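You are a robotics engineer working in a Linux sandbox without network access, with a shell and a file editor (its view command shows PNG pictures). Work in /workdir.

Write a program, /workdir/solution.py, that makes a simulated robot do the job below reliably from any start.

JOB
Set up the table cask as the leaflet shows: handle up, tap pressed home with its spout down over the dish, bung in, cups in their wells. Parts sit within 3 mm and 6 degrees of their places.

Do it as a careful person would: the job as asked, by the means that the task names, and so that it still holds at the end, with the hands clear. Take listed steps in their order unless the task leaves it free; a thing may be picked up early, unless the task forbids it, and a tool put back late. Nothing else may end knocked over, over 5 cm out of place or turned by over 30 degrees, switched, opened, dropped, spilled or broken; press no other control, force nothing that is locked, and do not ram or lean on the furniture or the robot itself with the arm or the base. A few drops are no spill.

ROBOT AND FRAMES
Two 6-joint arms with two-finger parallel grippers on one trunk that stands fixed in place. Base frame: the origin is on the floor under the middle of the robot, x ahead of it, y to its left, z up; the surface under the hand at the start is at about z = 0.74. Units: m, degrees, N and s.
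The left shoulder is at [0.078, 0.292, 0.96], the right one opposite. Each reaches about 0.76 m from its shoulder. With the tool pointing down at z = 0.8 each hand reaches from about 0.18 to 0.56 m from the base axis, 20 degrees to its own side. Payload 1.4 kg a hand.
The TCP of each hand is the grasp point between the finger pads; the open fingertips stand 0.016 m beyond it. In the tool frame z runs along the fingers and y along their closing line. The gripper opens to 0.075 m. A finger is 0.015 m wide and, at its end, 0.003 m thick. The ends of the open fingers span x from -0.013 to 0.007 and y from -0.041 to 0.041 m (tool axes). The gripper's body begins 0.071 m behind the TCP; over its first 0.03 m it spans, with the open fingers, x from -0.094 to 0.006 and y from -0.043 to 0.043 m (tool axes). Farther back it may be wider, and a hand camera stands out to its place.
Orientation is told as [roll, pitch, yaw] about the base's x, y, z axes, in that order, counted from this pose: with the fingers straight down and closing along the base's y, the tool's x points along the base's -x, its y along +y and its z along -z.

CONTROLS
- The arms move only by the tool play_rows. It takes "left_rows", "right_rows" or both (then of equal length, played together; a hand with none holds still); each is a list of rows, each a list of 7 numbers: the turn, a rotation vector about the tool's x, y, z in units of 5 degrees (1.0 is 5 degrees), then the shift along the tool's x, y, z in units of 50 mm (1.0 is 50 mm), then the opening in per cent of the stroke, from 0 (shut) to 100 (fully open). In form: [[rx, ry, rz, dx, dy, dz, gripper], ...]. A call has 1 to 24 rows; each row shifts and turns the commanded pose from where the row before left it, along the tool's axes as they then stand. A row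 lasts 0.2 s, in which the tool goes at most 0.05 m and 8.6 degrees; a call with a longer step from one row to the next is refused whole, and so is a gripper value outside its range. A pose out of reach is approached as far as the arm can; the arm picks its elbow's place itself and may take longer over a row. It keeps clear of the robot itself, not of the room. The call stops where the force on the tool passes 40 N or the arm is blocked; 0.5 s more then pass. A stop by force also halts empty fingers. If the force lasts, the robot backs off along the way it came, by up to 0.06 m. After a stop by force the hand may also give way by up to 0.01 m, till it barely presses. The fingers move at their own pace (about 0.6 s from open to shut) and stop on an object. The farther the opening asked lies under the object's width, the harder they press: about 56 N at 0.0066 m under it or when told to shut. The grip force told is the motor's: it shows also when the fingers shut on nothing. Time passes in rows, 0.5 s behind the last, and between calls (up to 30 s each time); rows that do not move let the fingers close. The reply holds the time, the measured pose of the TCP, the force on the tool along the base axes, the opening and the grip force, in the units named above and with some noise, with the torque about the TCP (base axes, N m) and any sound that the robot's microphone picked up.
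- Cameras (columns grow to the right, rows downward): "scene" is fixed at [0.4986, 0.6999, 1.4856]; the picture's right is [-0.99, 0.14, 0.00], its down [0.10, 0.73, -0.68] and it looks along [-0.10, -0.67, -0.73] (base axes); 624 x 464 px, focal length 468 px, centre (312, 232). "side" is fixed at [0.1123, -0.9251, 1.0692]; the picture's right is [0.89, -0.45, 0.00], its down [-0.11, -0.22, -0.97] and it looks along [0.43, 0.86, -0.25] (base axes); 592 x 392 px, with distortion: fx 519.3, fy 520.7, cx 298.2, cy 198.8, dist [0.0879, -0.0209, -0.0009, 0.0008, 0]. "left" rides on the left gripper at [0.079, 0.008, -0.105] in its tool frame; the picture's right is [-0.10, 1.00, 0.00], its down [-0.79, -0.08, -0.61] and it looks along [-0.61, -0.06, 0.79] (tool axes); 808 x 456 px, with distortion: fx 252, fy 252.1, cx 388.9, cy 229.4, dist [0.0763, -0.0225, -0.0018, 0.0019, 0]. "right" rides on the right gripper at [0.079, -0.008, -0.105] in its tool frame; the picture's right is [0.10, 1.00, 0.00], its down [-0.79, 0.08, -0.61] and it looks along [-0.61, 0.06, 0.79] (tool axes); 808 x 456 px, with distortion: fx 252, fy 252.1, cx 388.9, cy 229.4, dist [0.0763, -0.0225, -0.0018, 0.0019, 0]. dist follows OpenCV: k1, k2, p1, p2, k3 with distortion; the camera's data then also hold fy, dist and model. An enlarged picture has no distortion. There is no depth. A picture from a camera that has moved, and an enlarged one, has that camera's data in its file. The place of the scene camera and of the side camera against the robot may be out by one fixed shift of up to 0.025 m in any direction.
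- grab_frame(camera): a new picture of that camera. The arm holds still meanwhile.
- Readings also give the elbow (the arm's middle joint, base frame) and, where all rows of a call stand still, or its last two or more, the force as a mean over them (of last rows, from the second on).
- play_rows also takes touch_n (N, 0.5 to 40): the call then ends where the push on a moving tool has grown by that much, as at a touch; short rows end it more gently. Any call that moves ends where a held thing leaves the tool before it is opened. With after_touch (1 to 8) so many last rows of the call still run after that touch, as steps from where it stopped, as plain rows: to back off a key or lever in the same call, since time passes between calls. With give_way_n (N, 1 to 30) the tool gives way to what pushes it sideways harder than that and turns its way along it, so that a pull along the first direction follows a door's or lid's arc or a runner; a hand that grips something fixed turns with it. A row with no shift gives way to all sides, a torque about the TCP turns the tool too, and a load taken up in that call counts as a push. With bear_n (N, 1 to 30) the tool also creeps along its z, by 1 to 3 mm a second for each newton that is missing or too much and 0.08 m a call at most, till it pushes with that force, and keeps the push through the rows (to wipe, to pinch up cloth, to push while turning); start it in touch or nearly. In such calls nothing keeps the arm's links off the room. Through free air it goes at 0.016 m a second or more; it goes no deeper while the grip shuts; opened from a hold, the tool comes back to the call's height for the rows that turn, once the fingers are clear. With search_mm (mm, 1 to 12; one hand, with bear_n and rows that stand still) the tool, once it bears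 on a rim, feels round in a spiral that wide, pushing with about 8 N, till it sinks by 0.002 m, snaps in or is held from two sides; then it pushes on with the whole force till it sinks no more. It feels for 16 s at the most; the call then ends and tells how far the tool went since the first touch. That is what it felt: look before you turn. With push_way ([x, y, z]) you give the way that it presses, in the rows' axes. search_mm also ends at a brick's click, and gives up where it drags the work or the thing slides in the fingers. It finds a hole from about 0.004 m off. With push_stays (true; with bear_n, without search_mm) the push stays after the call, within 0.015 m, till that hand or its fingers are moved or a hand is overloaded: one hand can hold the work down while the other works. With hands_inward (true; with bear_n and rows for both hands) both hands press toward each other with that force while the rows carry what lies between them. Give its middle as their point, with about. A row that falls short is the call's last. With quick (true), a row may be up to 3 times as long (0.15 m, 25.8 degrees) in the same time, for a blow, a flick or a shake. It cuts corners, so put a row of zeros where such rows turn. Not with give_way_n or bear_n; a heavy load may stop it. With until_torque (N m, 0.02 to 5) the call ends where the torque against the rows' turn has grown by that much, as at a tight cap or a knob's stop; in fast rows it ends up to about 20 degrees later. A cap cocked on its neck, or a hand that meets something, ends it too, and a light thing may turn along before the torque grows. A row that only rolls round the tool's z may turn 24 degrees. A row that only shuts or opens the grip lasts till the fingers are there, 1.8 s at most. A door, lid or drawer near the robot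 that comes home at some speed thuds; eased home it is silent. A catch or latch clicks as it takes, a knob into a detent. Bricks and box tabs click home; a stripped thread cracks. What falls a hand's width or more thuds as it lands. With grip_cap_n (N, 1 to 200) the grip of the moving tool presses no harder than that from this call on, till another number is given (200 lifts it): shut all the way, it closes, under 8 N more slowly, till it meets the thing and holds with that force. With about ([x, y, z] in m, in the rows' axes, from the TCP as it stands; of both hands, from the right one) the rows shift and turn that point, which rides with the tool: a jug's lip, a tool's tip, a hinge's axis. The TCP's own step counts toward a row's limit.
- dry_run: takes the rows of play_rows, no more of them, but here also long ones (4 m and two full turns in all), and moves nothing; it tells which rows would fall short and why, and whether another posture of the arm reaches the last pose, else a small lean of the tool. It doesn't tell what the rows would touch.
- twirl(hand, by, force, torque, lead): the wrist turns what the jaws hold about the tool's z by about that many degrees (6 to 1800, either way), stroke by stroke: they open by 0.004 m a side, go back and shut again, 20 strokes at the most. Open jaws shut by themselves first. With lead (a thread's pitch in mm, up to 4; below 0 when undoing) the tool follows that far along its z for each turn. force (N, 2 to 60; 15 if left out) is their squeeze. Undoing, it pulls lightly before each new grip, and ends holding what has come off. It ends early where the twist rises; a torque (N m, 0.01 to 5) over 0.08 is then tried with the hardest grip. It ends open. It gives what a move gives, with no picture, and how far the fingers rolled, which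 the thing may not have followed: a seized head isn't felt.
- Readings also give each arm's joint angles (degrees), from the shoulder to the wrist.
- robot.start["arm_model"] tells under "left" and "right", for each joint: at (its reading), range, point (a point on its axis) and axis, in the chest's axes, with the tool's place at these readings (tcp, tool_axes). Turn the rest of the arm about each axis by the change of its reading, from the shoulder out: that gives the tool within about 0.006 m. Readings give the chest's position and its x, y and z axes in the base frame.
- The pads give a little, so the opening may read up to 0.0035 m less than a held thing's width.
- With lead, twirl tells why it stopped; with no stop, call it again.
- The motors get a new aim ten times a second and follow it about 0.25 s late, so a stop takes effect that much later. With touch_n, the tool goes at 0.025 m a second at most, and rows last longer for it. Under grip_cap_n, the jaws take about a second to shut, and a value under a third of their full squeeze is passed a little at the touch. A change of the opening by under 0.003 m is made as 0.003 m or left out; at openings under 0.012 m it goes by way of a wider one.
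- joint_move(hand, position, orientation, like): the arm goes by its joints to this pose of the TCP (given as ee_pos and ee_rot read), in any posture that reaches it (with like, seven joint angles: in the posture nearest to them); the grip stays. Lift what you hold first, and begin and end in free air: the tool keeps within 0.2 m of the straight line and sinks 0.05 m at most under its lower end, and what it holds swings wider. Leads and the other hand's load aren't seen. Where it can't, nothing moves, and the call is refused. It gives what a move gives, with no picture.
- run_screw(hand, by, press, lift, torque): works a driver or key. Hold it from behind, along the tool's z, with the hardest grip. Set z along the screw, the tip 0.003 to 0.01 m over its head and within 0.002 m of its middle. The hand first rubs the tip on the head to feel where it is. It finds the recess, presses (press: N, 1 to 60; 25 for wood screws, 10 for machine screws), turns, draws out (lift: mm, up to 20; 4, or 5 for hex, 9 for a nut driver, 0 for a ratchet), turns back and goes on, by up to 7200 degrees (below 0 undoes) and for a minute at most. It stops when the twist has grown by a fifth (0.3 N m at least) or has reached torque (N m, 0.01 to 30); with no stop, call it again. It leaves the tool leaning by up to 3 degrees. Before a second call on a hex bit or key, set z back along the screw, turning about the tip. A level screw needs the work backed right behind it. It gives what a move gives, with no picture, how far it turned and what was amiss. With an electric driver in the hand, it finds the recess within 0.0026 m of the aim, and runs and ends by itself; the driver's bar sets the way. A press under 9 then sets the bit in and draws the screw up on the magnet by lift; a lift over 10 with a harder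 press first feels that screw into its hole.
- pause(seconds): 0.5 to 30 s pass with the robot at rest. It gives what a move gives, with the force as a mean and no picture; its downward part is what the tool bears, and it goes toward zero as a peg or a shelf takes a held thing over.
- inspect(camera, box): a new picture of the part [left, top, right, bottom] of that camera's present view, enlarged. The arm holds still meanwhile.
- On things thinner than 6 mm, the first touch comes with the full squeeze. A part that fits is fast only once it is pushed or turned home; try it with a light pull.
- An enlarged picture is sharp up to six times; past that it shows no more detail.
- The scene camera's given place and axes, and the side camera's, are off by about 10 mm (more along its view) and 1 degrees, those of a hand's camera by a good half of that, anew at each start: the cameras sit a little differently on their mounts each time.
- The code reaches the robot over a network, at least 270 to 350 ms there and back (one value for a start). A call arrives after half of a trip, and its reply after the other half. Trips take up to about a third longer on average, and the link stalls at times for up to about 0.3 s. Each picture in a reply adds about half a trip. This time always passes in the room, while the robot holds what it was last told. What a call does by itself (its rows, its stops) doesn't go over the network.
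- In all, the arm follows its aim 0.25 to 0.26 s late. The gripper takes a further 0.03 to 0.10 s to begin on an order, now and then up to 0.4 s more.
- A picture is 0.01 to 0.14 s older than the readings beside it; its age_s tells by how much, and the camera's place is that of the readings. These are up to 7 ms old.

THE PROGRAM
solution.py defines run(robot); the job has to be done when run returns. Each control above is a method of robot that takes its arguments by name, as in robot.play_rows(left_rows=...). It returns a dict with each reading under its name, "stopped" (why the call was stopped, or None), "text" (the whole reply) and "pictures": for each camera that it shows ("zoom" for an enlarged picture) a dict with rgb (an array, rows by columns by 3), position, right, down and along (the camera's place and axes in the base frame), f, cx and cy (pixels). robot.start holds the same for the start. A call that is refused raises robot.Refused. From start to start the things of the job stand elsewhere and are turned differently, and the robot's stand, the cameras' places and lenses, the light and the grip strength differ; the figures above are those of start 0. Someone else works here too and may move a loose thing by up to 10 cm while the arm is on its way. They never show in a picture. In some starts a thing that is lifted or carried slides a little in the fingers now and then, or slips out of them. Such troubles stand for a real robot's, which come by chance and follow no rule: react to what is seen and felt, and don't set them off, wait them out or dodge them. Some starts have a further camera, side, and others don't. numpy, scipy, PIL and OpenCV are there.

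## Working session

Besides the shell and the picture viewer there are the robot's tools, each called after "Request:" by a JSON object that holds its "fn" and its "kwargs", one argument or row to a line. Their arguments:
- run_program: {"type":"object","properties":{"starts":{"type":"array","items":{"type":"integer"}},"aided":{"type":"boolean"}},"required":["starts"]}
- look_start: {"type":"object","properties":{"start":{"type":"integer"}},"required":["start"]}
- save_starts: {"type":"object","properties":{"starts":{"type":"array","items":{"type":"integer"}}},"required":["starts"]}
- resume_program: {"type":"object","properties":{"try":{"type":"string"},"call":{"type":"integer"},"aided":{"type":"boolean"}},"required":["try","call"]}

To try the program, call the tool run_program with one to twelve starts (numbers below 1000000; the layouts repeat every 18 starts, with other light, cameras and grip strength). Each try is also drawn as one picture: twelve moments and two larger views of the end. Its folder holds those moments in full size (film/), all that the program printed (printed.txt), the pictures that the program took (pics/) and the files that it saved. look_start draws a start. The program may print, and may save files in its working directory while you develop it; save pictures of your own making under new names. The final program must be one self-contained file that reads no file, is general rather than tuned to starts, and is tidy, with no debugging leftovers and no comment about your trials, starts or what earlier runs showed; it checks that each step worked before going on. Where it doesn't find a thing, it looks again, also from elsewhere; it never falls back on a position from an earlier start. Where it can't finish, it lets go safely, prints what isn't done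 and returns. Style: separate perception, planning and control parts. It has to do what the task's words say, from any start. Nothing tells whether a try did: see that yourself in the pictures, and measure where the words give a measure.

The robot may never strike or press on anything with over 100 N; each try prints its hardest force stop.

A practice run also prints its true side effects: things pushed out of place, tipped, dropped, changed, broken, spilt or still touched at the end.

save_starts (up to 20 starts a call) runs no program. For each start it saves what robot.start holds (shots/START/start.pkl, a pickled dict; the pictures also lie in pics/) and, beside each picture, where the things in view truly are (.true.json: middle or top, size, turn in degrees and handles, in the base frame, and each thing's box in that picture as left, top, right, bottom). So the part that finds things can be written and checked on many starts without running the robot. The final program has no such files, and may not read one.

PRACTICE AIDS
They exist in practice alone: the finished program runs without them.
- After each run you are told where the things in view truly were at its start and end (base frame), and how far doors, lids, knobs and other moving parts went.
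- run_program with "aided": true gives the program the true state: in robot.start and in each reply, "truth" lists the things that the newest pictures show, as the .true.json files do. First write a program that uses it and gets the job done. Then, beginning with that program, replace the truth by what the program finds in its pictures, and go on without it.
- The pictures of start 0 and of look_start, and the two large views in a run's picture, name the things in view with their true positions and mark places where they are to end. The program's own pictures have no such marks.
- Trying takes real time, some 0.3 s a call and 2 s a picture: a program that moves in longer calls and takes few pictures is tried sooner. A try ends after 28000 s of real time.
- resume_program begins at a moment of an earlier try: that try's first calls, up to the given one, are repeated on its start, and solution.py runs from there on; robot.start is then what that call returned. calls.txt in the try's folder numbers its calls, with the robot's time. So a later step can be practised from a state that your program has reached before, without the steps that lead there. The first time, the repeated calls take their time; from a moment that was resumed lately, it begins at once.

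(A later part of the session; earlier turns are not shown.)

```bash
cd /workdir; cat src/70_arm.py src/74_hands.py
```

```text
# ======================================================================================
# Control: moving a soft arm along true joint angles
# ======================================================================================

FRICTION = np.array([0.35, 0.5, 0.7, 0.8, 0.55, 0.55]) * DEG
FRICTION_PER_LOAD = np.array([0, 0.08, 0, 0, 0, 0]) * DEG
ROCKING = np.array([0.95, 2.4, -1.9, 1.7, 1.3, 1.2]) * DEG
SCATTER = np.array([0.1, 0.17, 0.2, 0.13, 0.06, 0.08]) * DEG
EXTRA_DELAY = np.array([0, 0, 0, 0.1, 0.1, 0.1])
ROW_TIME = 0.2
FAST, SLOW, GENTLE = 0.16, 0.04, 0.03
EVERY_JOINT = np.ones(6, bool)
NO_FORCE = np.zeros(3)


class Trouble(Exception):
    """Something did not go as planned; the step can be tried again."""


class Strayed(Trouble):
    def __init__(self, thing):
        super().__init__(f'the {thing.kind.name} is not where it was')
        self.thing = thing


class Arm:
    """Commands for one arm.

    droop is how far its joints would hang off their aims without friction. exit is the way back to
    free air while the hand is at work among things.
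    """

    def __init__(self, robot, world, limb):
        self.robot, self.world, self.limb = robot, world, limb
        self.droop = np.array([0, 0.2, 0.15, 0, 0, 0]) * DEG
        self.friction = FRICTION.copy()
        self.grip = 100.0
        self.exit = None

    def note(self, reply):
        for limb in self.world.limbs:
            limb.note(reply)

    def told_tool(self, aims):
        return self.limb.root @ link_frames(aims)[..., 6, :, :]

    def take_over(self):
        """Gives the arm its present place as an absolute aim, from which the rows then count."""
        self.limb.aim = self.limb.reading
        tool = self.told_tool(self.limb.aim)
        angles = Rotation.from_matrix(tool[:3, :3] * [-1, 1, -1]).as_euler('xyz', degrees=True)
        self.note(self.robot.joint_move(hand=self.limb.name, position=tool[:3, 3].tolist(),
                                        orientation=angles.tolist()))

    def rows(self, aims):
        """The rows that lead from the present aim through these."""
        tools = self.told_tool(np.r_[[self.limb.aim], aims])
        moves = pose_twist(inverse(tools[:-1]) @ tools[1:])
        return np.c_[moves[:, 3:] / (5 * DEG), moves[:, :3] / (50 * MM), np.full(len(moves), self.grip)]

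    def play(self, aims, partner=None, partner_aims=None, **options):
        """Leads the motors through these aims, a row each. Raises Trouble if the arm is stopped.

        The other arm, if given as partner, goes through aims of its own in the same rows.
        """
        arms = [self, partner] if partner else [self]
        paths = np.clip([aims, partner_aims] if partner else [aims], JOINT_LOW - 2 * DEG, JOINT_HIGH + 2 * DEG)
        steps = [np.array([arm.limb.aim for arm in arms])]
        for step in np.swapaxes(paths, 0, 1):
            move = pose_twist(inverse(self.told_tool(steps[-1])) @ self.told_tool(step))
            parts = 1 + int(max(norm(move[:, :3]).max() / (47 * MM), norm(move[:, 3:]).max() / (8.1 * DEG)))
            steps += list(np.linspace(steps[-1], step, parts + 1)[1:])
        for first in range(1, len(steps), 24):
            part = dict(zip(arms, np.swapaxes(steps[first:first + 24], 0, 1)))
            rows = {arm.limb.name + '_rows': arm.rows(part[arm]).tolist() for arm in arms}
            reply = self.robot.play_rows(**rows, **options)
            for arm in arms:
                arm.limb.aim = arm.limb.read(reply) if reply['stopped'] else part[arm][-1]
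            self.note(reply)
            if reply['stopped']:
                raise Trouble(reply['stopped'])

    def rest(self, seconds=0.6):
        self.note(self.robot.pause(seconds=seconds))

    def jaws(self, opening, force=200):
        self.grip = float(np.clip(100 * opening / STROKE, 0, 100))
        self.play([self.limb.aim] * 3, grip_cap_n=force)

    def aims(self, q, ways=0, force=NO_FORCE, point=np.zeros(3)):
        """Aims that bring the joints to the true angles q, each moving the way given by ways.

        With force, the point of the hand (in the tool's frame) also presses with it.
        """
        limb = self.limb
        frames = link_frames(q)

        def torques_of(force, point):
            return joint_torques(frames, frames[..., 6, :3, :3] @ point + frames[..., 6, :3, 3], force)

        weight = own_weight(frames)
        load = np.zeros(6)
        if limb.held:
            load = torques_of(limb.held.kind.mass * GRAVITY, apply(limb.held.place.value, limb.held.kind.middle))
        lead = (ways * (self.friction + FRICTION_PER_LOAD * abs(weight + load)) - self.droop
                + (torques_of(force, point) - load) / STIFFNESS)
        return q - limb.error(weight - STIFFNESS * lead) + lead

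    def follow(self, path, speed=FAST, force=NO_FORCE):
        """Goes from where the arm is through the true joint angles of path, pushing with force."""
        path = np.r_[[self.limb.q], path]
        lengths = np.maximum(joint_distance(path[1:], path[:-1]),
                             norm(np.diff(path[:, 3:], axis=0)) * 0.27)
        total = np.r_[0, np.cumsum(lengths)]
        if total[-1] < 0.2 * MM:
            return
        count = 1 + int(total[-1] / (speed * ROW_TIME))
        paces = np.r_[0.5, np.ones(count), 0.6, 0.3] if speed > SLOW else np.ones(count)
        marks = np.r_[0, np.cumsum(paces)] / paces.sum() * total[-1]
        q = np.stack([np.interp(marks, total, column) for column in path.T], -1)
        steps = np.diff(q, axis=0)
        ways, way = [], np.zeros(6)
        for step in steps:
            way = np.clip(way + step / (0.12 * DEG), -1, 1)
            ways.append(way)
        ahead = np.r_[steps[1:], np.zeros((1, 6))] * EXTRA_DELAY / ROW_TIME
        aims = self.aims(q[1:], np.array(ways), force) + ahead
        self.play(np.r_[aims, aims[-1:], aims[-1:]])
        if speed == SLOW:
            beyond = np.clip(self.limb.q - q[-1], -0.6 * DEG, 0.6 * DEG) * (abs(q[-1] - q[0]) > 1.2 * DEG)
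            self.droop += 0.25 * beyond
            self.friction -= 0.25 * beyond * way

    def angles_for(self, tools, point=np.zeros(3)):
        q = self.limb.reach(tools, point)
        if np.any(self.limb.margin(q) < -1 * DEG):
            raise Trouble('out of reach')
        return q

    def glide(self, tool, speed=SLOW, force=NO_FORCE):
        """Goes the straight way to a pose of the tool."""
        start = self.limb.T
        move = pose_twist(inverse(start) @ tool)
        shares = np.linspace(0, 1, 3 + int(norm(move[:3]) / (10 * MM)))[1:, None]
        self.follow(self.angles_for(start @ pose(turn(shares * move[3:]), shares * move[:3])), speed, force)

    def withdraw(self, distance):
        """Goes back along exit, as far as the arm can."""
        way, self.exit = self.exit, None
        for share in (1, 0.7, 0.4):
            tool = shift(way * distance * share) @ self.limb.T
            if self.limb.margin(self.limb.reach(tool)) > 0:
                return self.glide(tool)

    def relax(self):
        """Stays in place with no push left in the motors."""
        self.play([self.aims(self.limb.q)] * 2)

    def rock(self, q, joints=EVERY_JOINT):
        """Rocks some joints about q with a dying swing, which friction can't stop far from q."""
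        limb = self.limb
        middle = self.aims(np.where(joints, q, limb.q))
        swing = np.repeat(np.r_[np.linspace(1, 0.37, 10) * (-1) ** np.arange(10), 0], 2)
        self.play(middle + swing[:, None] * ROCKING * joints)
        self.droop += 0.5 * np.clip(limb.q - q, -0.6 * DEG, 0.6 * DEG) * joints

    def levers(self, point):
        """How a point of the hand and the hand's turn change with each joint."""
        frames = self.limb.frames()
        return jacobian(frames, apply(frames[6], point))

    def settle(self, tool, tolerance):
        """Rocks those joints into place that keep the tool from this pose."""
        for _ in range(3):
            q = self.angles_for(tool)
            if norm(tool[:3, 3] - self.limb.T[:3, 3]) > tolerance:
                off = abs(q - self.limb.q) * norm(self.levers(np.zeros(3))[:3].T)
                self.rock(q, off > min(0.4 * tolerance, 0.9 * off.max()))

    def lead_joint(self, point, way):
        """The joint that, turning alone, takes a point of the hand most nearly along way."""
        levers = self.levers(point)[:3].T
        return int(np.argmax(abs(unit(levers) @ way) * (norm(levers) > 0.1) - [0, 0, 0, 0.1, 0.1, 1]))

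    def line_up(self, tool, point, way, gap, tolerance, tries=10):
        """Stands gap short of a pose, so that one joint alone can take a point of the hand there.

        Gives how far the point would miss its place.
        """
        limb = self.limb
        tool = limb.frames(self.angles_for(tool, point))[6]
        lead = self.lead_joint(point, way)
        others = np.arange(6) != lead
        for attempt in range(tries + 1):
            J = self.levers(point)
            drive = J[:, lead] / (J[:3, lead] @ way)
            miss = np.r_[apply(tool, point) - apply(limb.T, point),
                         turn_vector(tool[:3, :3] @ limb.T[:3, :3].T)]
            ahead = miss[:3] @ way
            miss -= drive * ahead
            J = J - np.outer(drive, way @ J[:3])
            placed = 0.6 * gap < ahead < 2 * gap and norm(miss[3:]) < 1.3 * DEG
            if placed and norm(miss[:3]) < tolerance or attempt == tries:
                return norm(miss[:3])
            if not placed or norm(miss[:3]) > 5 * MM:
                q = self.angles_for(tool)
                q[lead] -= gap / (self.levers(point)[:3, lead] @ way)
                self.rock(q, others if 0.6 * gap < ahead < 2 * gap else EVERY_JOINT)
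                continue
            options = []
            for count in (1, 2, 3):
                for joints in map(list, itertools.combinations(np.flatnonzero(others), count)):
                    scale = np.r_[np.ones(3), np.full(3, tolerance / (1.5 * DEG))]
                    A, b = J[:, joints] * scale[:, None], miss * scale
                    step = np.linalg.lstsq(A, b, rcond=None)[0]
                    options.append((np.sum((A @ step - b) ** 2) + np.sum((A * SCATTER[joints]) ** 2), joints, step))
            _, joints, step = min(options, key=lambda option: option[0])
            q = limb.q
            q[joints] += step
            self.rock(q, np.isin(np.arange(6), joints))

    def advance(self, point, way, distance):
        """Takes a point of the hand along way by turning one joint, while friction holds the rest."""
        limb = self.limb
        lead = self.lead_joint(point, way)
        step = np.eye(6)[lead] * distance / (self.levers(point)[:3, lead] @ way)
        shares = np.r_[np.linspace(0, 1, 3 + int(distance / (5 * MM))), 1, 1]
        goal = limb.q + step
        self.play(self.aims(limb.q + shares[:, None] * step, np.sign(step)))
        for _ in range(3):
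            if (goal - limb.q)[lead] / step[lead] * distance > 2 * MM:
                self.play([limb.aim + np.sign(step) * 0.3 * DEG] * 2)

    def press(self, tool, point, force, shake=0.6):
        """Goes to a pose while a point of the hand presses with a force; shaking overcomes friction."""
        start, q = self.limb.q, self.angles_for(tool, point)
        shares = np.minimum(np.arange(1, 21) / 10, 1)[:, None]
        swing = np.resize([1, 1, -1, -1], (2, 21))[:, :20]
        swing = np.stack([np.roll(swing[0], k) for k in (1, 0, 0, 0, 1, 1)], 1)
        aims = self.aims(start + shares * (q - start), 0, shares * force, point)
        self.play(np.r_[aims + shake * swing * ROCKING, aims[-1:]])


# ======================================================================================
# Control: taking, carrying, seating and leaving things
# ======================================================================================

GRIP_FORCES = {CUP: 30, DISH: 30}
TOW_FORCES = {PLINTH: (200, 4), RACK: (12, 1)}  # grip and pull
STAND_OFF = 9 * MM


class Hands:
    def __init__(self, robot, world, eyes, planner):
        self.world, self.eyes, self.planner = world, eyes, planner
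        self.arms = {limb: Arm(robot, world, limb) for limb in world.limbs}

    def travel(self, limb, q):
        load = [apply(inverse(limb.T) @ thing.T, thing.kind.points) for thing in self.world.riders(limb)]
        path = route(Space(self.world, limb), limb.q, q, limb.opening,
                     np.concatenate(load) if load else None, self.planner.rng)
        if path is None:
            raise Trouble('no way there')
        self.arms[limb].follow(path[1:])

    def park(self, limb):
        q = self.planner.park(limb)
        if joint_distance(limb.q, q) > 30 * MM:
            self.travel(limb, q)

    def see(self, thing, **options):
        """Measures a thing. Raises Strayed if it, or a large one near it, is not at its place."""
        for other in self.eyes.look(thing, **options):
            if other in self.eyes.look(other):
                raise Strayed(other)

    def grasp(self, thing, move, force=200):
        """Shuts the jaws on a thing."""
        limb = move.limb
        arm = self.arms[limb]

        def tool(back):
            return shift(move.take_way * back) @ thing.T @ move.grasp

        arm.jaws(move.opening)
        self.travel(limb, arm.angles_for(tool(BACK_OFF)))
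        self.see(thing)
        if not thing.limb and far_apart(move.start, thing.T, 20 * MM, 12 * DEG):
            raise Trouble(f'the {thing.kind.name} has moved')
        arm.exit = move.take_way
        arm.glide(tool(0.4 * BACK_OFF))
        self.see(thing, cameras=[self.world.hand_cameras[limb]])
        arm.glide(tool(0))
        arm.settle(tool(0), 2 * MM)
        arm.jaws(0, force)
        arm.rest()
        if not 0.7 * move.width - 3 * MM < limb.opening < move.width + 3 * MM:
            raise Trouble(f'the jaws missed the {thing.kind.name}')

    def pick(self, thing, move):
        """Takes a thing from where it is, which may be the other hand."""
        limb, giver = move.limb, thing.limb
        arm = self.arms[limb]
        if not giver:
            self.park(self.world.other(limb))
        self.grasp(thing, move, GRIP_FORCES.get(thing.kind, 200))
        if giver:
            self.arms[giver].jaws(giver.opening + 2 * JAW_ROOM + 2 * MM)
        thing.set_on(limb)
        thing.loosen(1.5, 3)
        arm.exit = giver.T[:3, 2] if giver else Z
        arm.withdraw(LIFT)
        if giver:
            self.park(giver)
        self.see(thing)

    def release(self, limb, way, base=None):
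        """Opens the hand and draws it back; what it held now rests on base, or on the table."""
        arm, thing = self.arms[limb], limb.held
        if thing:
            thing.set_on(limb if base is None else base)
            thing.loosen(1, 2)
            thing.set_on(base)
        arm.exit = way
        arm.jaws(limb.opening + 2 * JAW_ROOM + 2 * MM)
        arm.withdraw(BACK_OFF)

    def check_grip(self, thing, move):
        self.see(thing, spot=move.goal[:3, 3])
        if far_apart(inverse(move.grasp), thing.place.value, 4 * MM, 7 * DEG):
            raise Trouble(f'the {thing.kind.name} has slid in the fingers')

    def put_down(self, thing, move):
        """Leaves a held thing on the table, or holds it out for the other hand."""
        limb = thing.limb
        arm = self.arms[limb]

        def tool(height):
            return shift(Z * height) @ move.goal @ inverse(thing.place.value)

        self.park(self.world.other(limb))
        self.travel(limb, arm.angles_for(tool(0 if move.in_air else LIFT)))
        if move.in_air:
            return self.see(thing)
        self.check_grip(thing, move)
        arm.exit = Z
        arm.glide(tool(-3 * MM), GENTLE)
        arm.relax()
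        self.release(limb, move.leave_way)
        self.see(thing)

    def tow(self, base, handle, move):
        """Slides a base over the table by the thing handle, which is the base itself or stands in it."""
        limb = move.limb
        arm = self.arms[limb]
        grip, pull = TOW_FORCES[base.kind]
        self.park(self.world.other(limb))
        self.grasp(handle, move, grip)
        goal = move.goal @ inverse(handle.T) @ base.T
        held = inverse(limb.T) @ base.T
        for _ in range(3):
            tool = goal @ inverse(base.T) @ limb.T
            arm.glide(tool, GENTLE, pull * unit(tool[:3, 3] - limb.T[:3, 3]))
            arm.relax()
            T = limb.T @ held
            base.put(shift(*T[:2, 3], TABLE_Z) @ spin(Z, yaw_of(T)), (3, 3, 0.5), (0.5, 0.5, 3))
            self.see(base)
            held = inverse(limb.T) @ base.T
            if not far_apart(base.T, goal, 5 * MM, 2.5 * DEG):
                break
        self.release(limb, move.leave_way)
        base.loosen(1, 1)
        self.see(base)


class Seating:
    """Puts the thing that a hand holds into its seat."""

    def __init__(self, hands, thing, seat, move):
        self.hands, self.thing, self.seat, self.move = hands, thing, seat, move
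        self.limb = thing.limb
        self.arm = hands.arms[self.limb]
        self.place = inverse(seat.base.T) @ shift(-seat.up * seat.loose) @ move.goal

    def tool(self, height):
        return shift(self.seat.up * height) @ self.seat.base.T @ self.place @ inverse(self.thing.place.value)

    @property
    def tip(self):
        return apply(self.thing.place.value, self.seat.tip)

    @property
    def height(self):
        return self.seat.height(self.thing)

    def see(self):
        self.hands.see(self.thing, spot=apply(self.seat.T, self.seat.tip))

    def approach(self):
        self.hands.travel(self.limb, self.arm.angles_for(self.tool(LIFT)))
        self.hands.check_grip(self.thing, self.move)
        if far_apart(self.move.goal, self.seat.base.T @ self.place, 20 * MM, 8 * DEG):
            raise Trouble(f'the {self.seat.base.kind.name} has moved')
        self.arm.exit = self.seat.up

    def enter(self):
        """Lines the thing up before the mouth of its seat and leads it a little way in."""
        arm, seat = self.arm, self.seat
        arm.glide(self.tool(seat.depth + STAND_OFF))
        for _ in range(6):
            arm.line_up(self.tool(seat.depth), self.tip, -seat.up, STAND_OFF, seat.slack)
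            self.hands.check_grip(self.thing, self.move)
            if arm.line_up(self.tool(seat.depth), self.tip, -seat.up, STAND_OFF, seat.slack, 0) < 1.3 * seat.slack:
                break
        arm.advance(self.tip, -seat.up, self.height - max(seat.depth - 4 * MM, 0))

    def look_after_push(self):
        self.thing.loosen(0.3, 1)
        self.seat.base.loosen(0.5, 0.4)
        self.see()

    def push_home(self):
        """Presses ever harder while the thing goes in. Tells whether it got far enough."""
        seat = self.seat
        for force in seat.forces:
            self.arm.press(self.tool(0), self.tip, -force * seat.up)
            self.arm.relax()
            self.look_after_push()
            if self.height < seat.loose / 2 + 0.6 * MM or self.height > seat.depth - 1.5 * MM:
                break
        return self.height < seat.loose + 1.8 * MM

    def run(self):
        self.hands.park(self.hands.world.other(self.limb))
        self.approach()
        for _ in range(4):
            self.enter()
            if self.push_home():
                self.hands.release(self.limb, self.move.leave_way, self.seat.base)
                return self.hands.see(self.thing)
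        raise Trouble(f'the {self.thing.kind.name} does not go in')


class Tapping(Seating):
    """Presses the tap home while the other hand holds the cask down in its saddles and against it."""

    PAD = np.array([0, 0, 9]) * MM
    MOST_DOWN = 26

    def __init__(self, hands, thing, seat, move):
        super().__init__(hands, thing, seat, move)
        self.helper = hands.arms[hands.world.other(self.limb)]
        self.hold = hands.planner.hold(self.helper.limb, thing)
        self.held_at = None

    def helper_aims(self, force):
        """The helper bears the push, and presses down enough that this doesn't tip the cask."""
        point = apply(self.hold.grasp, self.PAD)
        lever = (point[1] - TAP_SEAT[1, 3]) / (112 * MM - point[2])
        down = min(3 + force * lever, self.MOST_DOWN)
        return self.helper.aims(self.held_at, 0, self.seat.up * min(force, down / lever) - down * Z, self.PAD)

    def push_home(self):
        arm, seat = self.arm, self.seat
        cradle = seat.needs[0]
        swing = 0.5 * np.repeat([0, 1, -1, 1, -1, 0], 2)[:, None] * ROCKING
        for force in seat.forces:
            q = arm.angles_for(self.tool(max(self.height - 1 * MM, 0)), self.tip)
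            arm.play(arm.aims(q, 0, -force * seat.up, self.tip) + swing,
                     self.helper, [self.helper_aims(force)] * len(swing))
            self.look_after_push()
            if self.height < 0.5 * MM or cradle.errors(seat.base)[0] > 12 * MM:
                break
        arm.play(np.linspace(self.limb.aim, arm.aims(self.limb.q), 8),
                 self.helper, np.linspace(self.helper.limb.aim, self.helper_aims(0), 8))
        self.look_after_push()
        return self.height < 1.8 * MM

    def run(self):
        hands, cask = self.hands, self.seat.base
        if self.hold is None:
            raise Trouble('no way to hold the cask')
        hands.park(self.limb)
        hands.grasp(cask, self.hold)
        cask.loosen(1, 1)
        hands.see(cask)
        self.held_at = self.helper.limb.q
        self.helper.play([self.helper_aims(0)] * 2)
        self.approach()
        for _ in range(3):
            self.enter()
            if self.push_home():
                break
        else:
            raise Trouble('the tap does not go in')
        hands.release(self.limb, self.move.leave_way, cask)
        self.helper.relax()
        hands.release(self.helper.limb, self.hold.leave_way)
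        cask.loosen(1, 1)
        hands.see(cask)
        hands.see(self.thing)
```

```bash
cd /workdir; cat src/80_job.py src/63_seats.py dev/dbg.py
```

```text
# ======================================================================================
# The job
# ======================================================================================

LOOKOUTS = [(0.5, 0.25), (0.5, -0.25), (0.62, 0.45), (0.62, -0.45), (0.3, 0.3), (0.3, -0.3), (0.68, 0.1),
            (0.68, -0.1), (0.35, 0.05), (0.45, 0.55), (0.45, -0.55)]
TRIES = 8


class Job:
    def __init__(self, robot):
        self.robot = robot
        self.world = World(robot.start)
        self.eyes = Eyes(robot, self.world)
        self.finder = Finder(self.world, self.eyes)
        self.planner = Planner(self.world)
        self.towing = Towing(self.world, self.planner)
        self.hands = Hands(robot, self.world, self.eyes, self.planner)
        self.seats = []
        self.homes = {}

    def missing(self):
        return [thing for thing in self.world.things if not thing.known]

    def look_out(self, x, y):
        """Points the nearer free hand at a spot of the table. Gives its camera, or None."""
        point = np.array([x, y, TABLE_Z])
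        for limb in sorted(self.world.limbs, key=lambda limb: norm(limb.root[:3, 3] - point)):
            q = None if limb.held else self.planner.viewpoint(limb, point)
            if q is not None:
                self.hands.arms[limb].jaws(STROKE)
                self.hands.travel(limb, q)
                return self.world.hand_cameras[limb]
        return None

    def search(self, spots=()):
        """Looks for all that is missing: from where the cameras are, then from over spots of the table."""
        for camera in self.world.cameras:
            if self.missing():
                self.finder.sweep(camera)
        for spot in [*spots, *LOOKOUTS]:
            if not self.missing():
                break
            camera = self.look_out(*spot)
            if camera:
                self.finder.sweep(camera)
                self.hands.park(camera.limb)
        for base in map(self.world.one, (PLINTH, RACK)):
            if base.known:
                self.homes.setdefault(base, base.T)

    def survey(self):
        for limb, arm in self.hands.arms.items():
            self.eyes.find_mount(limb)
            arm.take_over()
        for spot in LOOKOUTS[:2]:
            self.look_out(*spot)
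        self.search()

    def find_again(self, thing):
        spot = thing.middle[:2]
        if thing.limb:
            self.hands.release(thing.limb, Z)
        thing.set_on(None)
        for lost in [thing, *self.world.riders(thing)]:
            lost.known = False
        self.homes.pop(thing, None)
        self.search([spot])
        for seat in self.seats:
            if seat.holds(thing, 3):
                thing.set_on(seat.base)

    def recover(self, trouble):
        """Gets both hands into free air, and what is known back in step with the room."""
        for limb, arm in self.hands.arms.items():
            if arm.exit is not None:
                arm.relax()
                if not limb.held:
                    arm.jaws(limb.opening + 2 * JAW_ROOM)
                arm.withdraw(LIFT)
        strayed = [trouble.thing] if isinstance(trouble, Strayed) else []
        for limb in self.world.limbs:
            if limb.held and limb.held not in strayed and limb.held in self.eyes.look(limb.held):
                strayed.append(limb.held)
        for thing in strayed:
            self.find_again(thing)

    def attempt(self, step, *arguments):
        """Runs a step and tells whether it went through; if not, makes ready for another try."""
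        trouble = None
        for _ in range(4):
            try:
                self.recover(trouble) if trouble else step(*arguments)
                return trouble is None
            except (Trouble, self.robot.Refused) as error:
                trouble = error
        return False

    def filler(self, seat):
        return next((thing for thing in self.world.all(seat.kind) if seat.holds(thing)), None)

    def make_room(self, base):
        """Slides the plinth or the rack a little if its work is out of easy reach."""
        tasks = (self.towing.rack_tasks() if base.kind is RACK else
                 self.towing.plinth_tasks(self.seats, [seat for seat in self.seats if not self.filler(seat)]))
        tow = self.towing.plan(base, self.homes[base], tasks)
        if tow:
            self.empty_hands()
            self.hands.tow(base, *tow)

    def empty_hands(self, but=None):
        for limb in self.world.limbs:
            if limb.held and limb.held is not but:
                move = self.planner.move_aside(limb.held)
                if move is None:
                    raise Trouble(f'no room for the {limb.held.kind.name}')
                self.hands.put_down(limb.held, move)

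    def choose(self, seat):
        """The thing for a seat: one in a hand or half in the seat, else the handiest spare one."""
        spare = [thing for thing in self.world.all(seat.kind)
                 if thing.known and not any(other.holds(thing, 4) for other in self.seats if other is not seat)]
        return min(spare, default=None, key=lambda thing: (
            not thing.limb, not seat.holds(thing, 8),
            thing.T[0, 3] if seat.kind is SADDLE else norm(thing.middle - seat.T[:3, 3])))

    def fill(self, seat):
        thing, move = self.choose(seat), None
        if thing is None:
            self.search()
            raise Trouble(f'no {seat.kind.name} in sight')
        self.empty_hands(but=thing)
        for _ in range(8):
            move = self.planner.next_move(thing, seat, move)
            if move is None:
                self.make_room(thing.base if thing.base is self.world.one(RACK) else self.world.one(PLINTH))
                raise Trouble(f'no way to bring the {thing.kind.name}')
            if thing.limb is not move.limb:
                self.hands.pick(thing, move)
            elif move.via:
                self.hands.put_down(thing, move)
            else:
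                return (Tapping if seat.kind is TAP else Seating)(self.hands, thing, seat, move).run()

    def review(self):
        """Measures every seated thing once more, with both hands looking down on the plinth."""
        x, y = self.world.one(PLINTH).middle[:2]
        for limb in self.world.limbs:
            self.hands.park(limb)
        self.look_out(x, y)
        for thing in self.world.riders(self.world.one(PLINTH)):
            self.hands.see(thing)

    def assemble(self):
        tries = dict.fromkeys(self.seats, 0)
        for _ in range(3):
            while True:
                seat = next((seat for seat in self.seats if not self.filler(seat) and tries[seat] < TRIES
                             and all(map(self.filler, seat.needs))), None)
                if seat is None:
                    break
                tries[seat] += 1
                self.attempt(self.fill, seat)
            self.attempt(self.empty_hands)
            if self.attempt(self.review) and all(self.filler(seat) or tries[seat] >= TRIES for seat in self.seats):
                break

    def run(self):
        self.attempt(self.survey) or self.attempt(self.search)
        plinth, rack = self.world.one(PLINTH), self.world.one(RACK)
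        if not plinth.known:
            return print('Not done: the plinth is nowhere to be seen.')
        self.seats = leaflet_steps(self.world)
        for base in (plinth, rack):
            if base.known:
                self.attempt(self.make_room, base) or self.attempt(self.make_room, base)
        self.assemble()
        for limb in self.world.limbs:
            self.attempt(self.hands.park, limb)
        undone = [seat.kind.name for seat in self.seats if not self.filler(seat)]
        print('Not in place: ' + ', '.join(undone) if undone else 'The cask is set up.')


def run(robot):
    Job(robot).run()


class Seat:
    """The place on the thing base where the leaflet wants a thing of some kind.

    The thing's point tip goes in first, and for the length depth. It has to meet its place within
    slack, and takes up to force to go home. The hand may let go of it when it is loose above its place.
    """

    FITS = {  # tip, depth, slack, loose (millimetres), forces
        SADDLE: (-10, 9, 0.6, 2, (5, 10, 16)),
        DISH: (0, 11, 0.8, 3, (2, 4)),
        CASK: (70, 0, 0.9, 0, (3,)),
        TAP: (-11, 10, 0.5, 0, range(2, 37, 2)),
        BUNG: (0, 10, 0.6, 0, (5, 12, 20, 28)),
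        CUP: (0, 11, 0.9, 3, (2, 4)),
    }
    SHIFT, TURN = 2.2 * MM, 4.5 * DEG

    def __init__(self, kind, base, place, needs=()):
        self.kind, self.base, self.place, self.needs = kind, base, place, needs
        *lengths, self.forces = self.FITS[kind]
        tip, self.depth, self.slack, self.loose = np.array(lengths) * MM
        self.tip = tip * Z

    @property
    def T(self):
        return self.base.T @ self.place

    @property
    def up(self):
        """The way out of the seat."""
        return self.base.T[:3, 2] if self.kind is CASK else self.T[:3, 2]

    def height(self, thing):
        return (apply(thing.T, self.tip) - apply(self.T, self.tip)) @ self.up

    def errors(self, thing):
        """How far a thing is shifted and turned from this place."""
        T = inverse(self.T) @ thing.T
        turned = angle_between(T[:3, 2], Z) if self.kind.round else norm(pose_twist(T @ self.kind.same)[:, 3:]).min()
        return norm(apply(T, self.kind.middle) - self.kind.middle), turned

    def holds(self, thing, leeway=1):
        shifted, turned = self.errors(thing)
        return (thing.known and thing.kind is self.kind and not thing.limb
                and shifted < leeway * self.SHIFT and turned < leeway * self.TURN)


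def leaflet_steps(world):
    """The seats in the leaflet's order; among seats of a kind, those farthest from the robot first."""
    plinth, cask = world.one(PLINTH), world.one(CASK)

    def on_plinth(kind, places):
        return sorted((Seat(kind, plinth, place) for place in places), key=lambda seat: -seat.T[0, 3])

    saddles, dish = on_plinth(SADDLE, SADDLE_SEATS), Seat(DISH, plinth, DISH_SEAT)
    cradle = Seat(CASK, plinth, CASK_SEAT, saddles)
    return (saddles + [dish, cradle, Seat(TAP, cask, TAP_SEAT, [cradle]), Seat(BUNG, cask, BUNG_SEAT, [cradle])]
            + on_plinth(CUP, CUP_SEATS))
import time, traceback
from PIL import Image
np.set_printoptions(precision=3,suppress=True,linewidth=170)
NAMES={'cask plinth':PLINTH,'cask saddle':SADDLE,'table cask':CASK,'wooden bung':BUNG,'drip dish':DISH,'tasting cup':CUP,'brass tap':TAP,'tap block':BLOCK,'saddle rack':RACK}
class D: job=None; n=0; t=0; calls=0; log=None; reply=None; t0=time.time(); rocks=0
def log(*a):
    if D.log is None: D.log=open('log.txt','w')
    print(f'{D.calls:4d} {D.t:6.0f}',*a,file=D.log,flush=True)
def say(*a): log(*a); print(D.calls,*a)
def tw(A,B): return (pose_twist(inverse(A)@B)/np.repeat([MM,DEG],3)).round(1)
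def wrap(cls,name):
    old=getattr(cls,name)
    def deco(f): setattr(cls,name,lambda s,*a,**k:f(lambda:old(s,*a,**k),s,*a,**k))
    return deco
def save(camera,picture,tag=''):
    w=D.job.world; im=np.ascontiguousarray(picture.rgb.copy()); scr=w.screens(camera); C=inverse(camera.T)
    for th in w.known():
        o=Outline(th.kind.mesh,C@th.T,picture,scr(th),300)
        if len(o)==0: continue
        off,st=edge_peaks(picture,o,3); good=(st*np.exp(-0.5*off**2)).max(1)>0.15
        for u,g in zip(o.pixels,good): cv2.circle(im,tuple(np.round(u*16).astype(int)),12,(0,255,0) if g else (255,0,255),-1,cv2.LINE_AA,4)
    Image.fromarray(im).save(f'v{D.calls:04d}{tag}_{camera.name}.jpg',quality=85)
class Proxy:
    def __init__(s,r): s.r=r; s.start=r.start; s.Refused=r.Refused
    def __getattr__(s,k):
        def f(**kw):
            r=getattr(s.r,k)(**kw); D.calls+=1; D.t=r.get('t',D.t)
            if k!='inspect': D.reply=r
            if r.get('stopped'): say('STOPPED',r['stopped'])
            for l in r['text'].split('\n'):
                if 'sound' in l.lower() or 'heard' in l.lower(): log('SOUND',l[:100])
            return r
        return f
@wrap(Eyes,'track')
def _(old,s,thing,shots,upsets):
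    T=thing.T; m=old(); main=len(upsets)>2
    if main and (m is None or m<0.8 or far_apart(T,thing.T,4*MM,6*DEG)) or m==0: log('    track',thing.kind.name,'main' if main else 'mark',m and round(m,2),[c.name for c,_ in shots],tw(T,thing.T))
    if main and m is not None and m<0.7:
        for c,p in shots: save(c,p)
    return m
@wrap(Finder,'identify')
def _(old,s,things,camera,middle):
    th=old(); log('  identify',camera.name,things[-1].kind.name,middle[:2],'->',th and (th.kind.name,th.middle,round(yaw_of(th.T)/DEG),th.T[2,:3].round(1))); return th
@wrap(Job,'survey')
def _(old,s):
    old(); out=''
    for t in s.robot.start.get('truth',[]):
        if t['name'] in NAMES:
            d=[norm((x.middle-t['centre'])[:2]) for x in s.world.all(NAMES[t['name']]) if x.known]
            if not d or min(d)>0.008: out+=f" {t['name']} {d and round(min(d)*1e3)}"
    say('survey missing',[t.kind.name for t in s.missing()],'off:',out)
    for c in s.world.cameras: save(c,s.eyes.zoom(c),'s')
@wrap(Job,'recover')
def _(old,s,trouble): say('TROUBLE',trouble,'@',[f.name for f in traceback.extract_tb(trouble.__traceback__) if f.name not in('_','<lambda>')][-3:]); return old()
@wrap(Job,'fill')
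def _(old,s,seat):
    log('FILL',seat.kind.name,seat.T[:3,3]); old()
    th=min(s.world.all(seat.kind),key=lambda t:seat.errors(t)[0]); e=seat.errors(th); log('  =>',f'{e[0]/MM:.1f} mm {e[1]/DEG:.1f} deg',tw(seat.T,th.T))
    if not seat.holds(th): say('off',seat.kind.name,tw(seat.T,th.T))
@wrap(Planner,'next_move')
def _(old,s,thing,seat,before=None):
    t=time.time(); m=old()
    log('  plan',m and (m.limb.name,''.join('A' if x.giver else 'T' for x in m.via),round(m.cost,1),round(m.width/MM),(m.grasp[:3,3]/MM).round(),m.grasp[:3,2].round(1)),f'{time.time()-t:.0f}s'); return m
@wrap(Hands,'pick')
def _(old,s,thing,move): old(); log('  picked',round(move.limb.opening/MM,1),tw(move.grasp,inverse(thing.place.value)))
@wrap(Hands,'tow')
def _(old,s,base,handle,move):
    T=base.T; g=move.goal@inverse(handle.T)@T; log('TOW',base.kind.name,tw(T,g),move.limb.name,move.width); old(); say('towed',base.kind.name,tw(T,g)[[0,1,5]],'got',tw(T,base.T)[[0,1,5]])
@wrap(Arm,'rock')
def _(old,s,*a): D.rocks+=1; return old()
@wrap(Arm,'line_up')
def _(old,s,tool,point,way,gap,tol,tries=10):
    n=D.rocks; m=old()
    if tries: D.last=f'    line_up J{s.lead_joint(point,way)+1} {D.rocks-n} rocks {m/MM:.2f}'
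    else: log(D.last,f'seen {m/MM:.2f}')
    return m
@wrap(Seating,'look_after_push')
def _(old,s):
    old(); w=s.hands.world; pl=w.one(PLINTH); x=''
    if s.seat.kind is TAP: x=f" cask {tw(pl.T@CASK_SEAT,s.seat.base.T)} sad {[round(float(np.arcsin((inverse(pl.T)@t.T)[1,2])/DEG),1) for t in w.all(SADDLE)]} Fh {D.reply[s.helper.limb.name+'_contact_force']}"
    log('    pushed',tw(s.seat.base.T@s.place,s.thing.T),'F',D.reply[s.limb.name+'_contact_force'],x)
def run(robot):
    D.job=j=Job(Proxy(robot))
    try: j.run()
    finally:
        say('errors',' '.join(f"{s.kind.name[:3]} {min(s.errors(t) for t in j.world.all(s.kind))[0]/MM:.1f}/{min(s.errors(t) for t in j.world.all(s.kind))[1]/DEG:.1f}" for s in j.seats),f't {D.t:.0f} real {time.time()-D.t0:.0f}')
```

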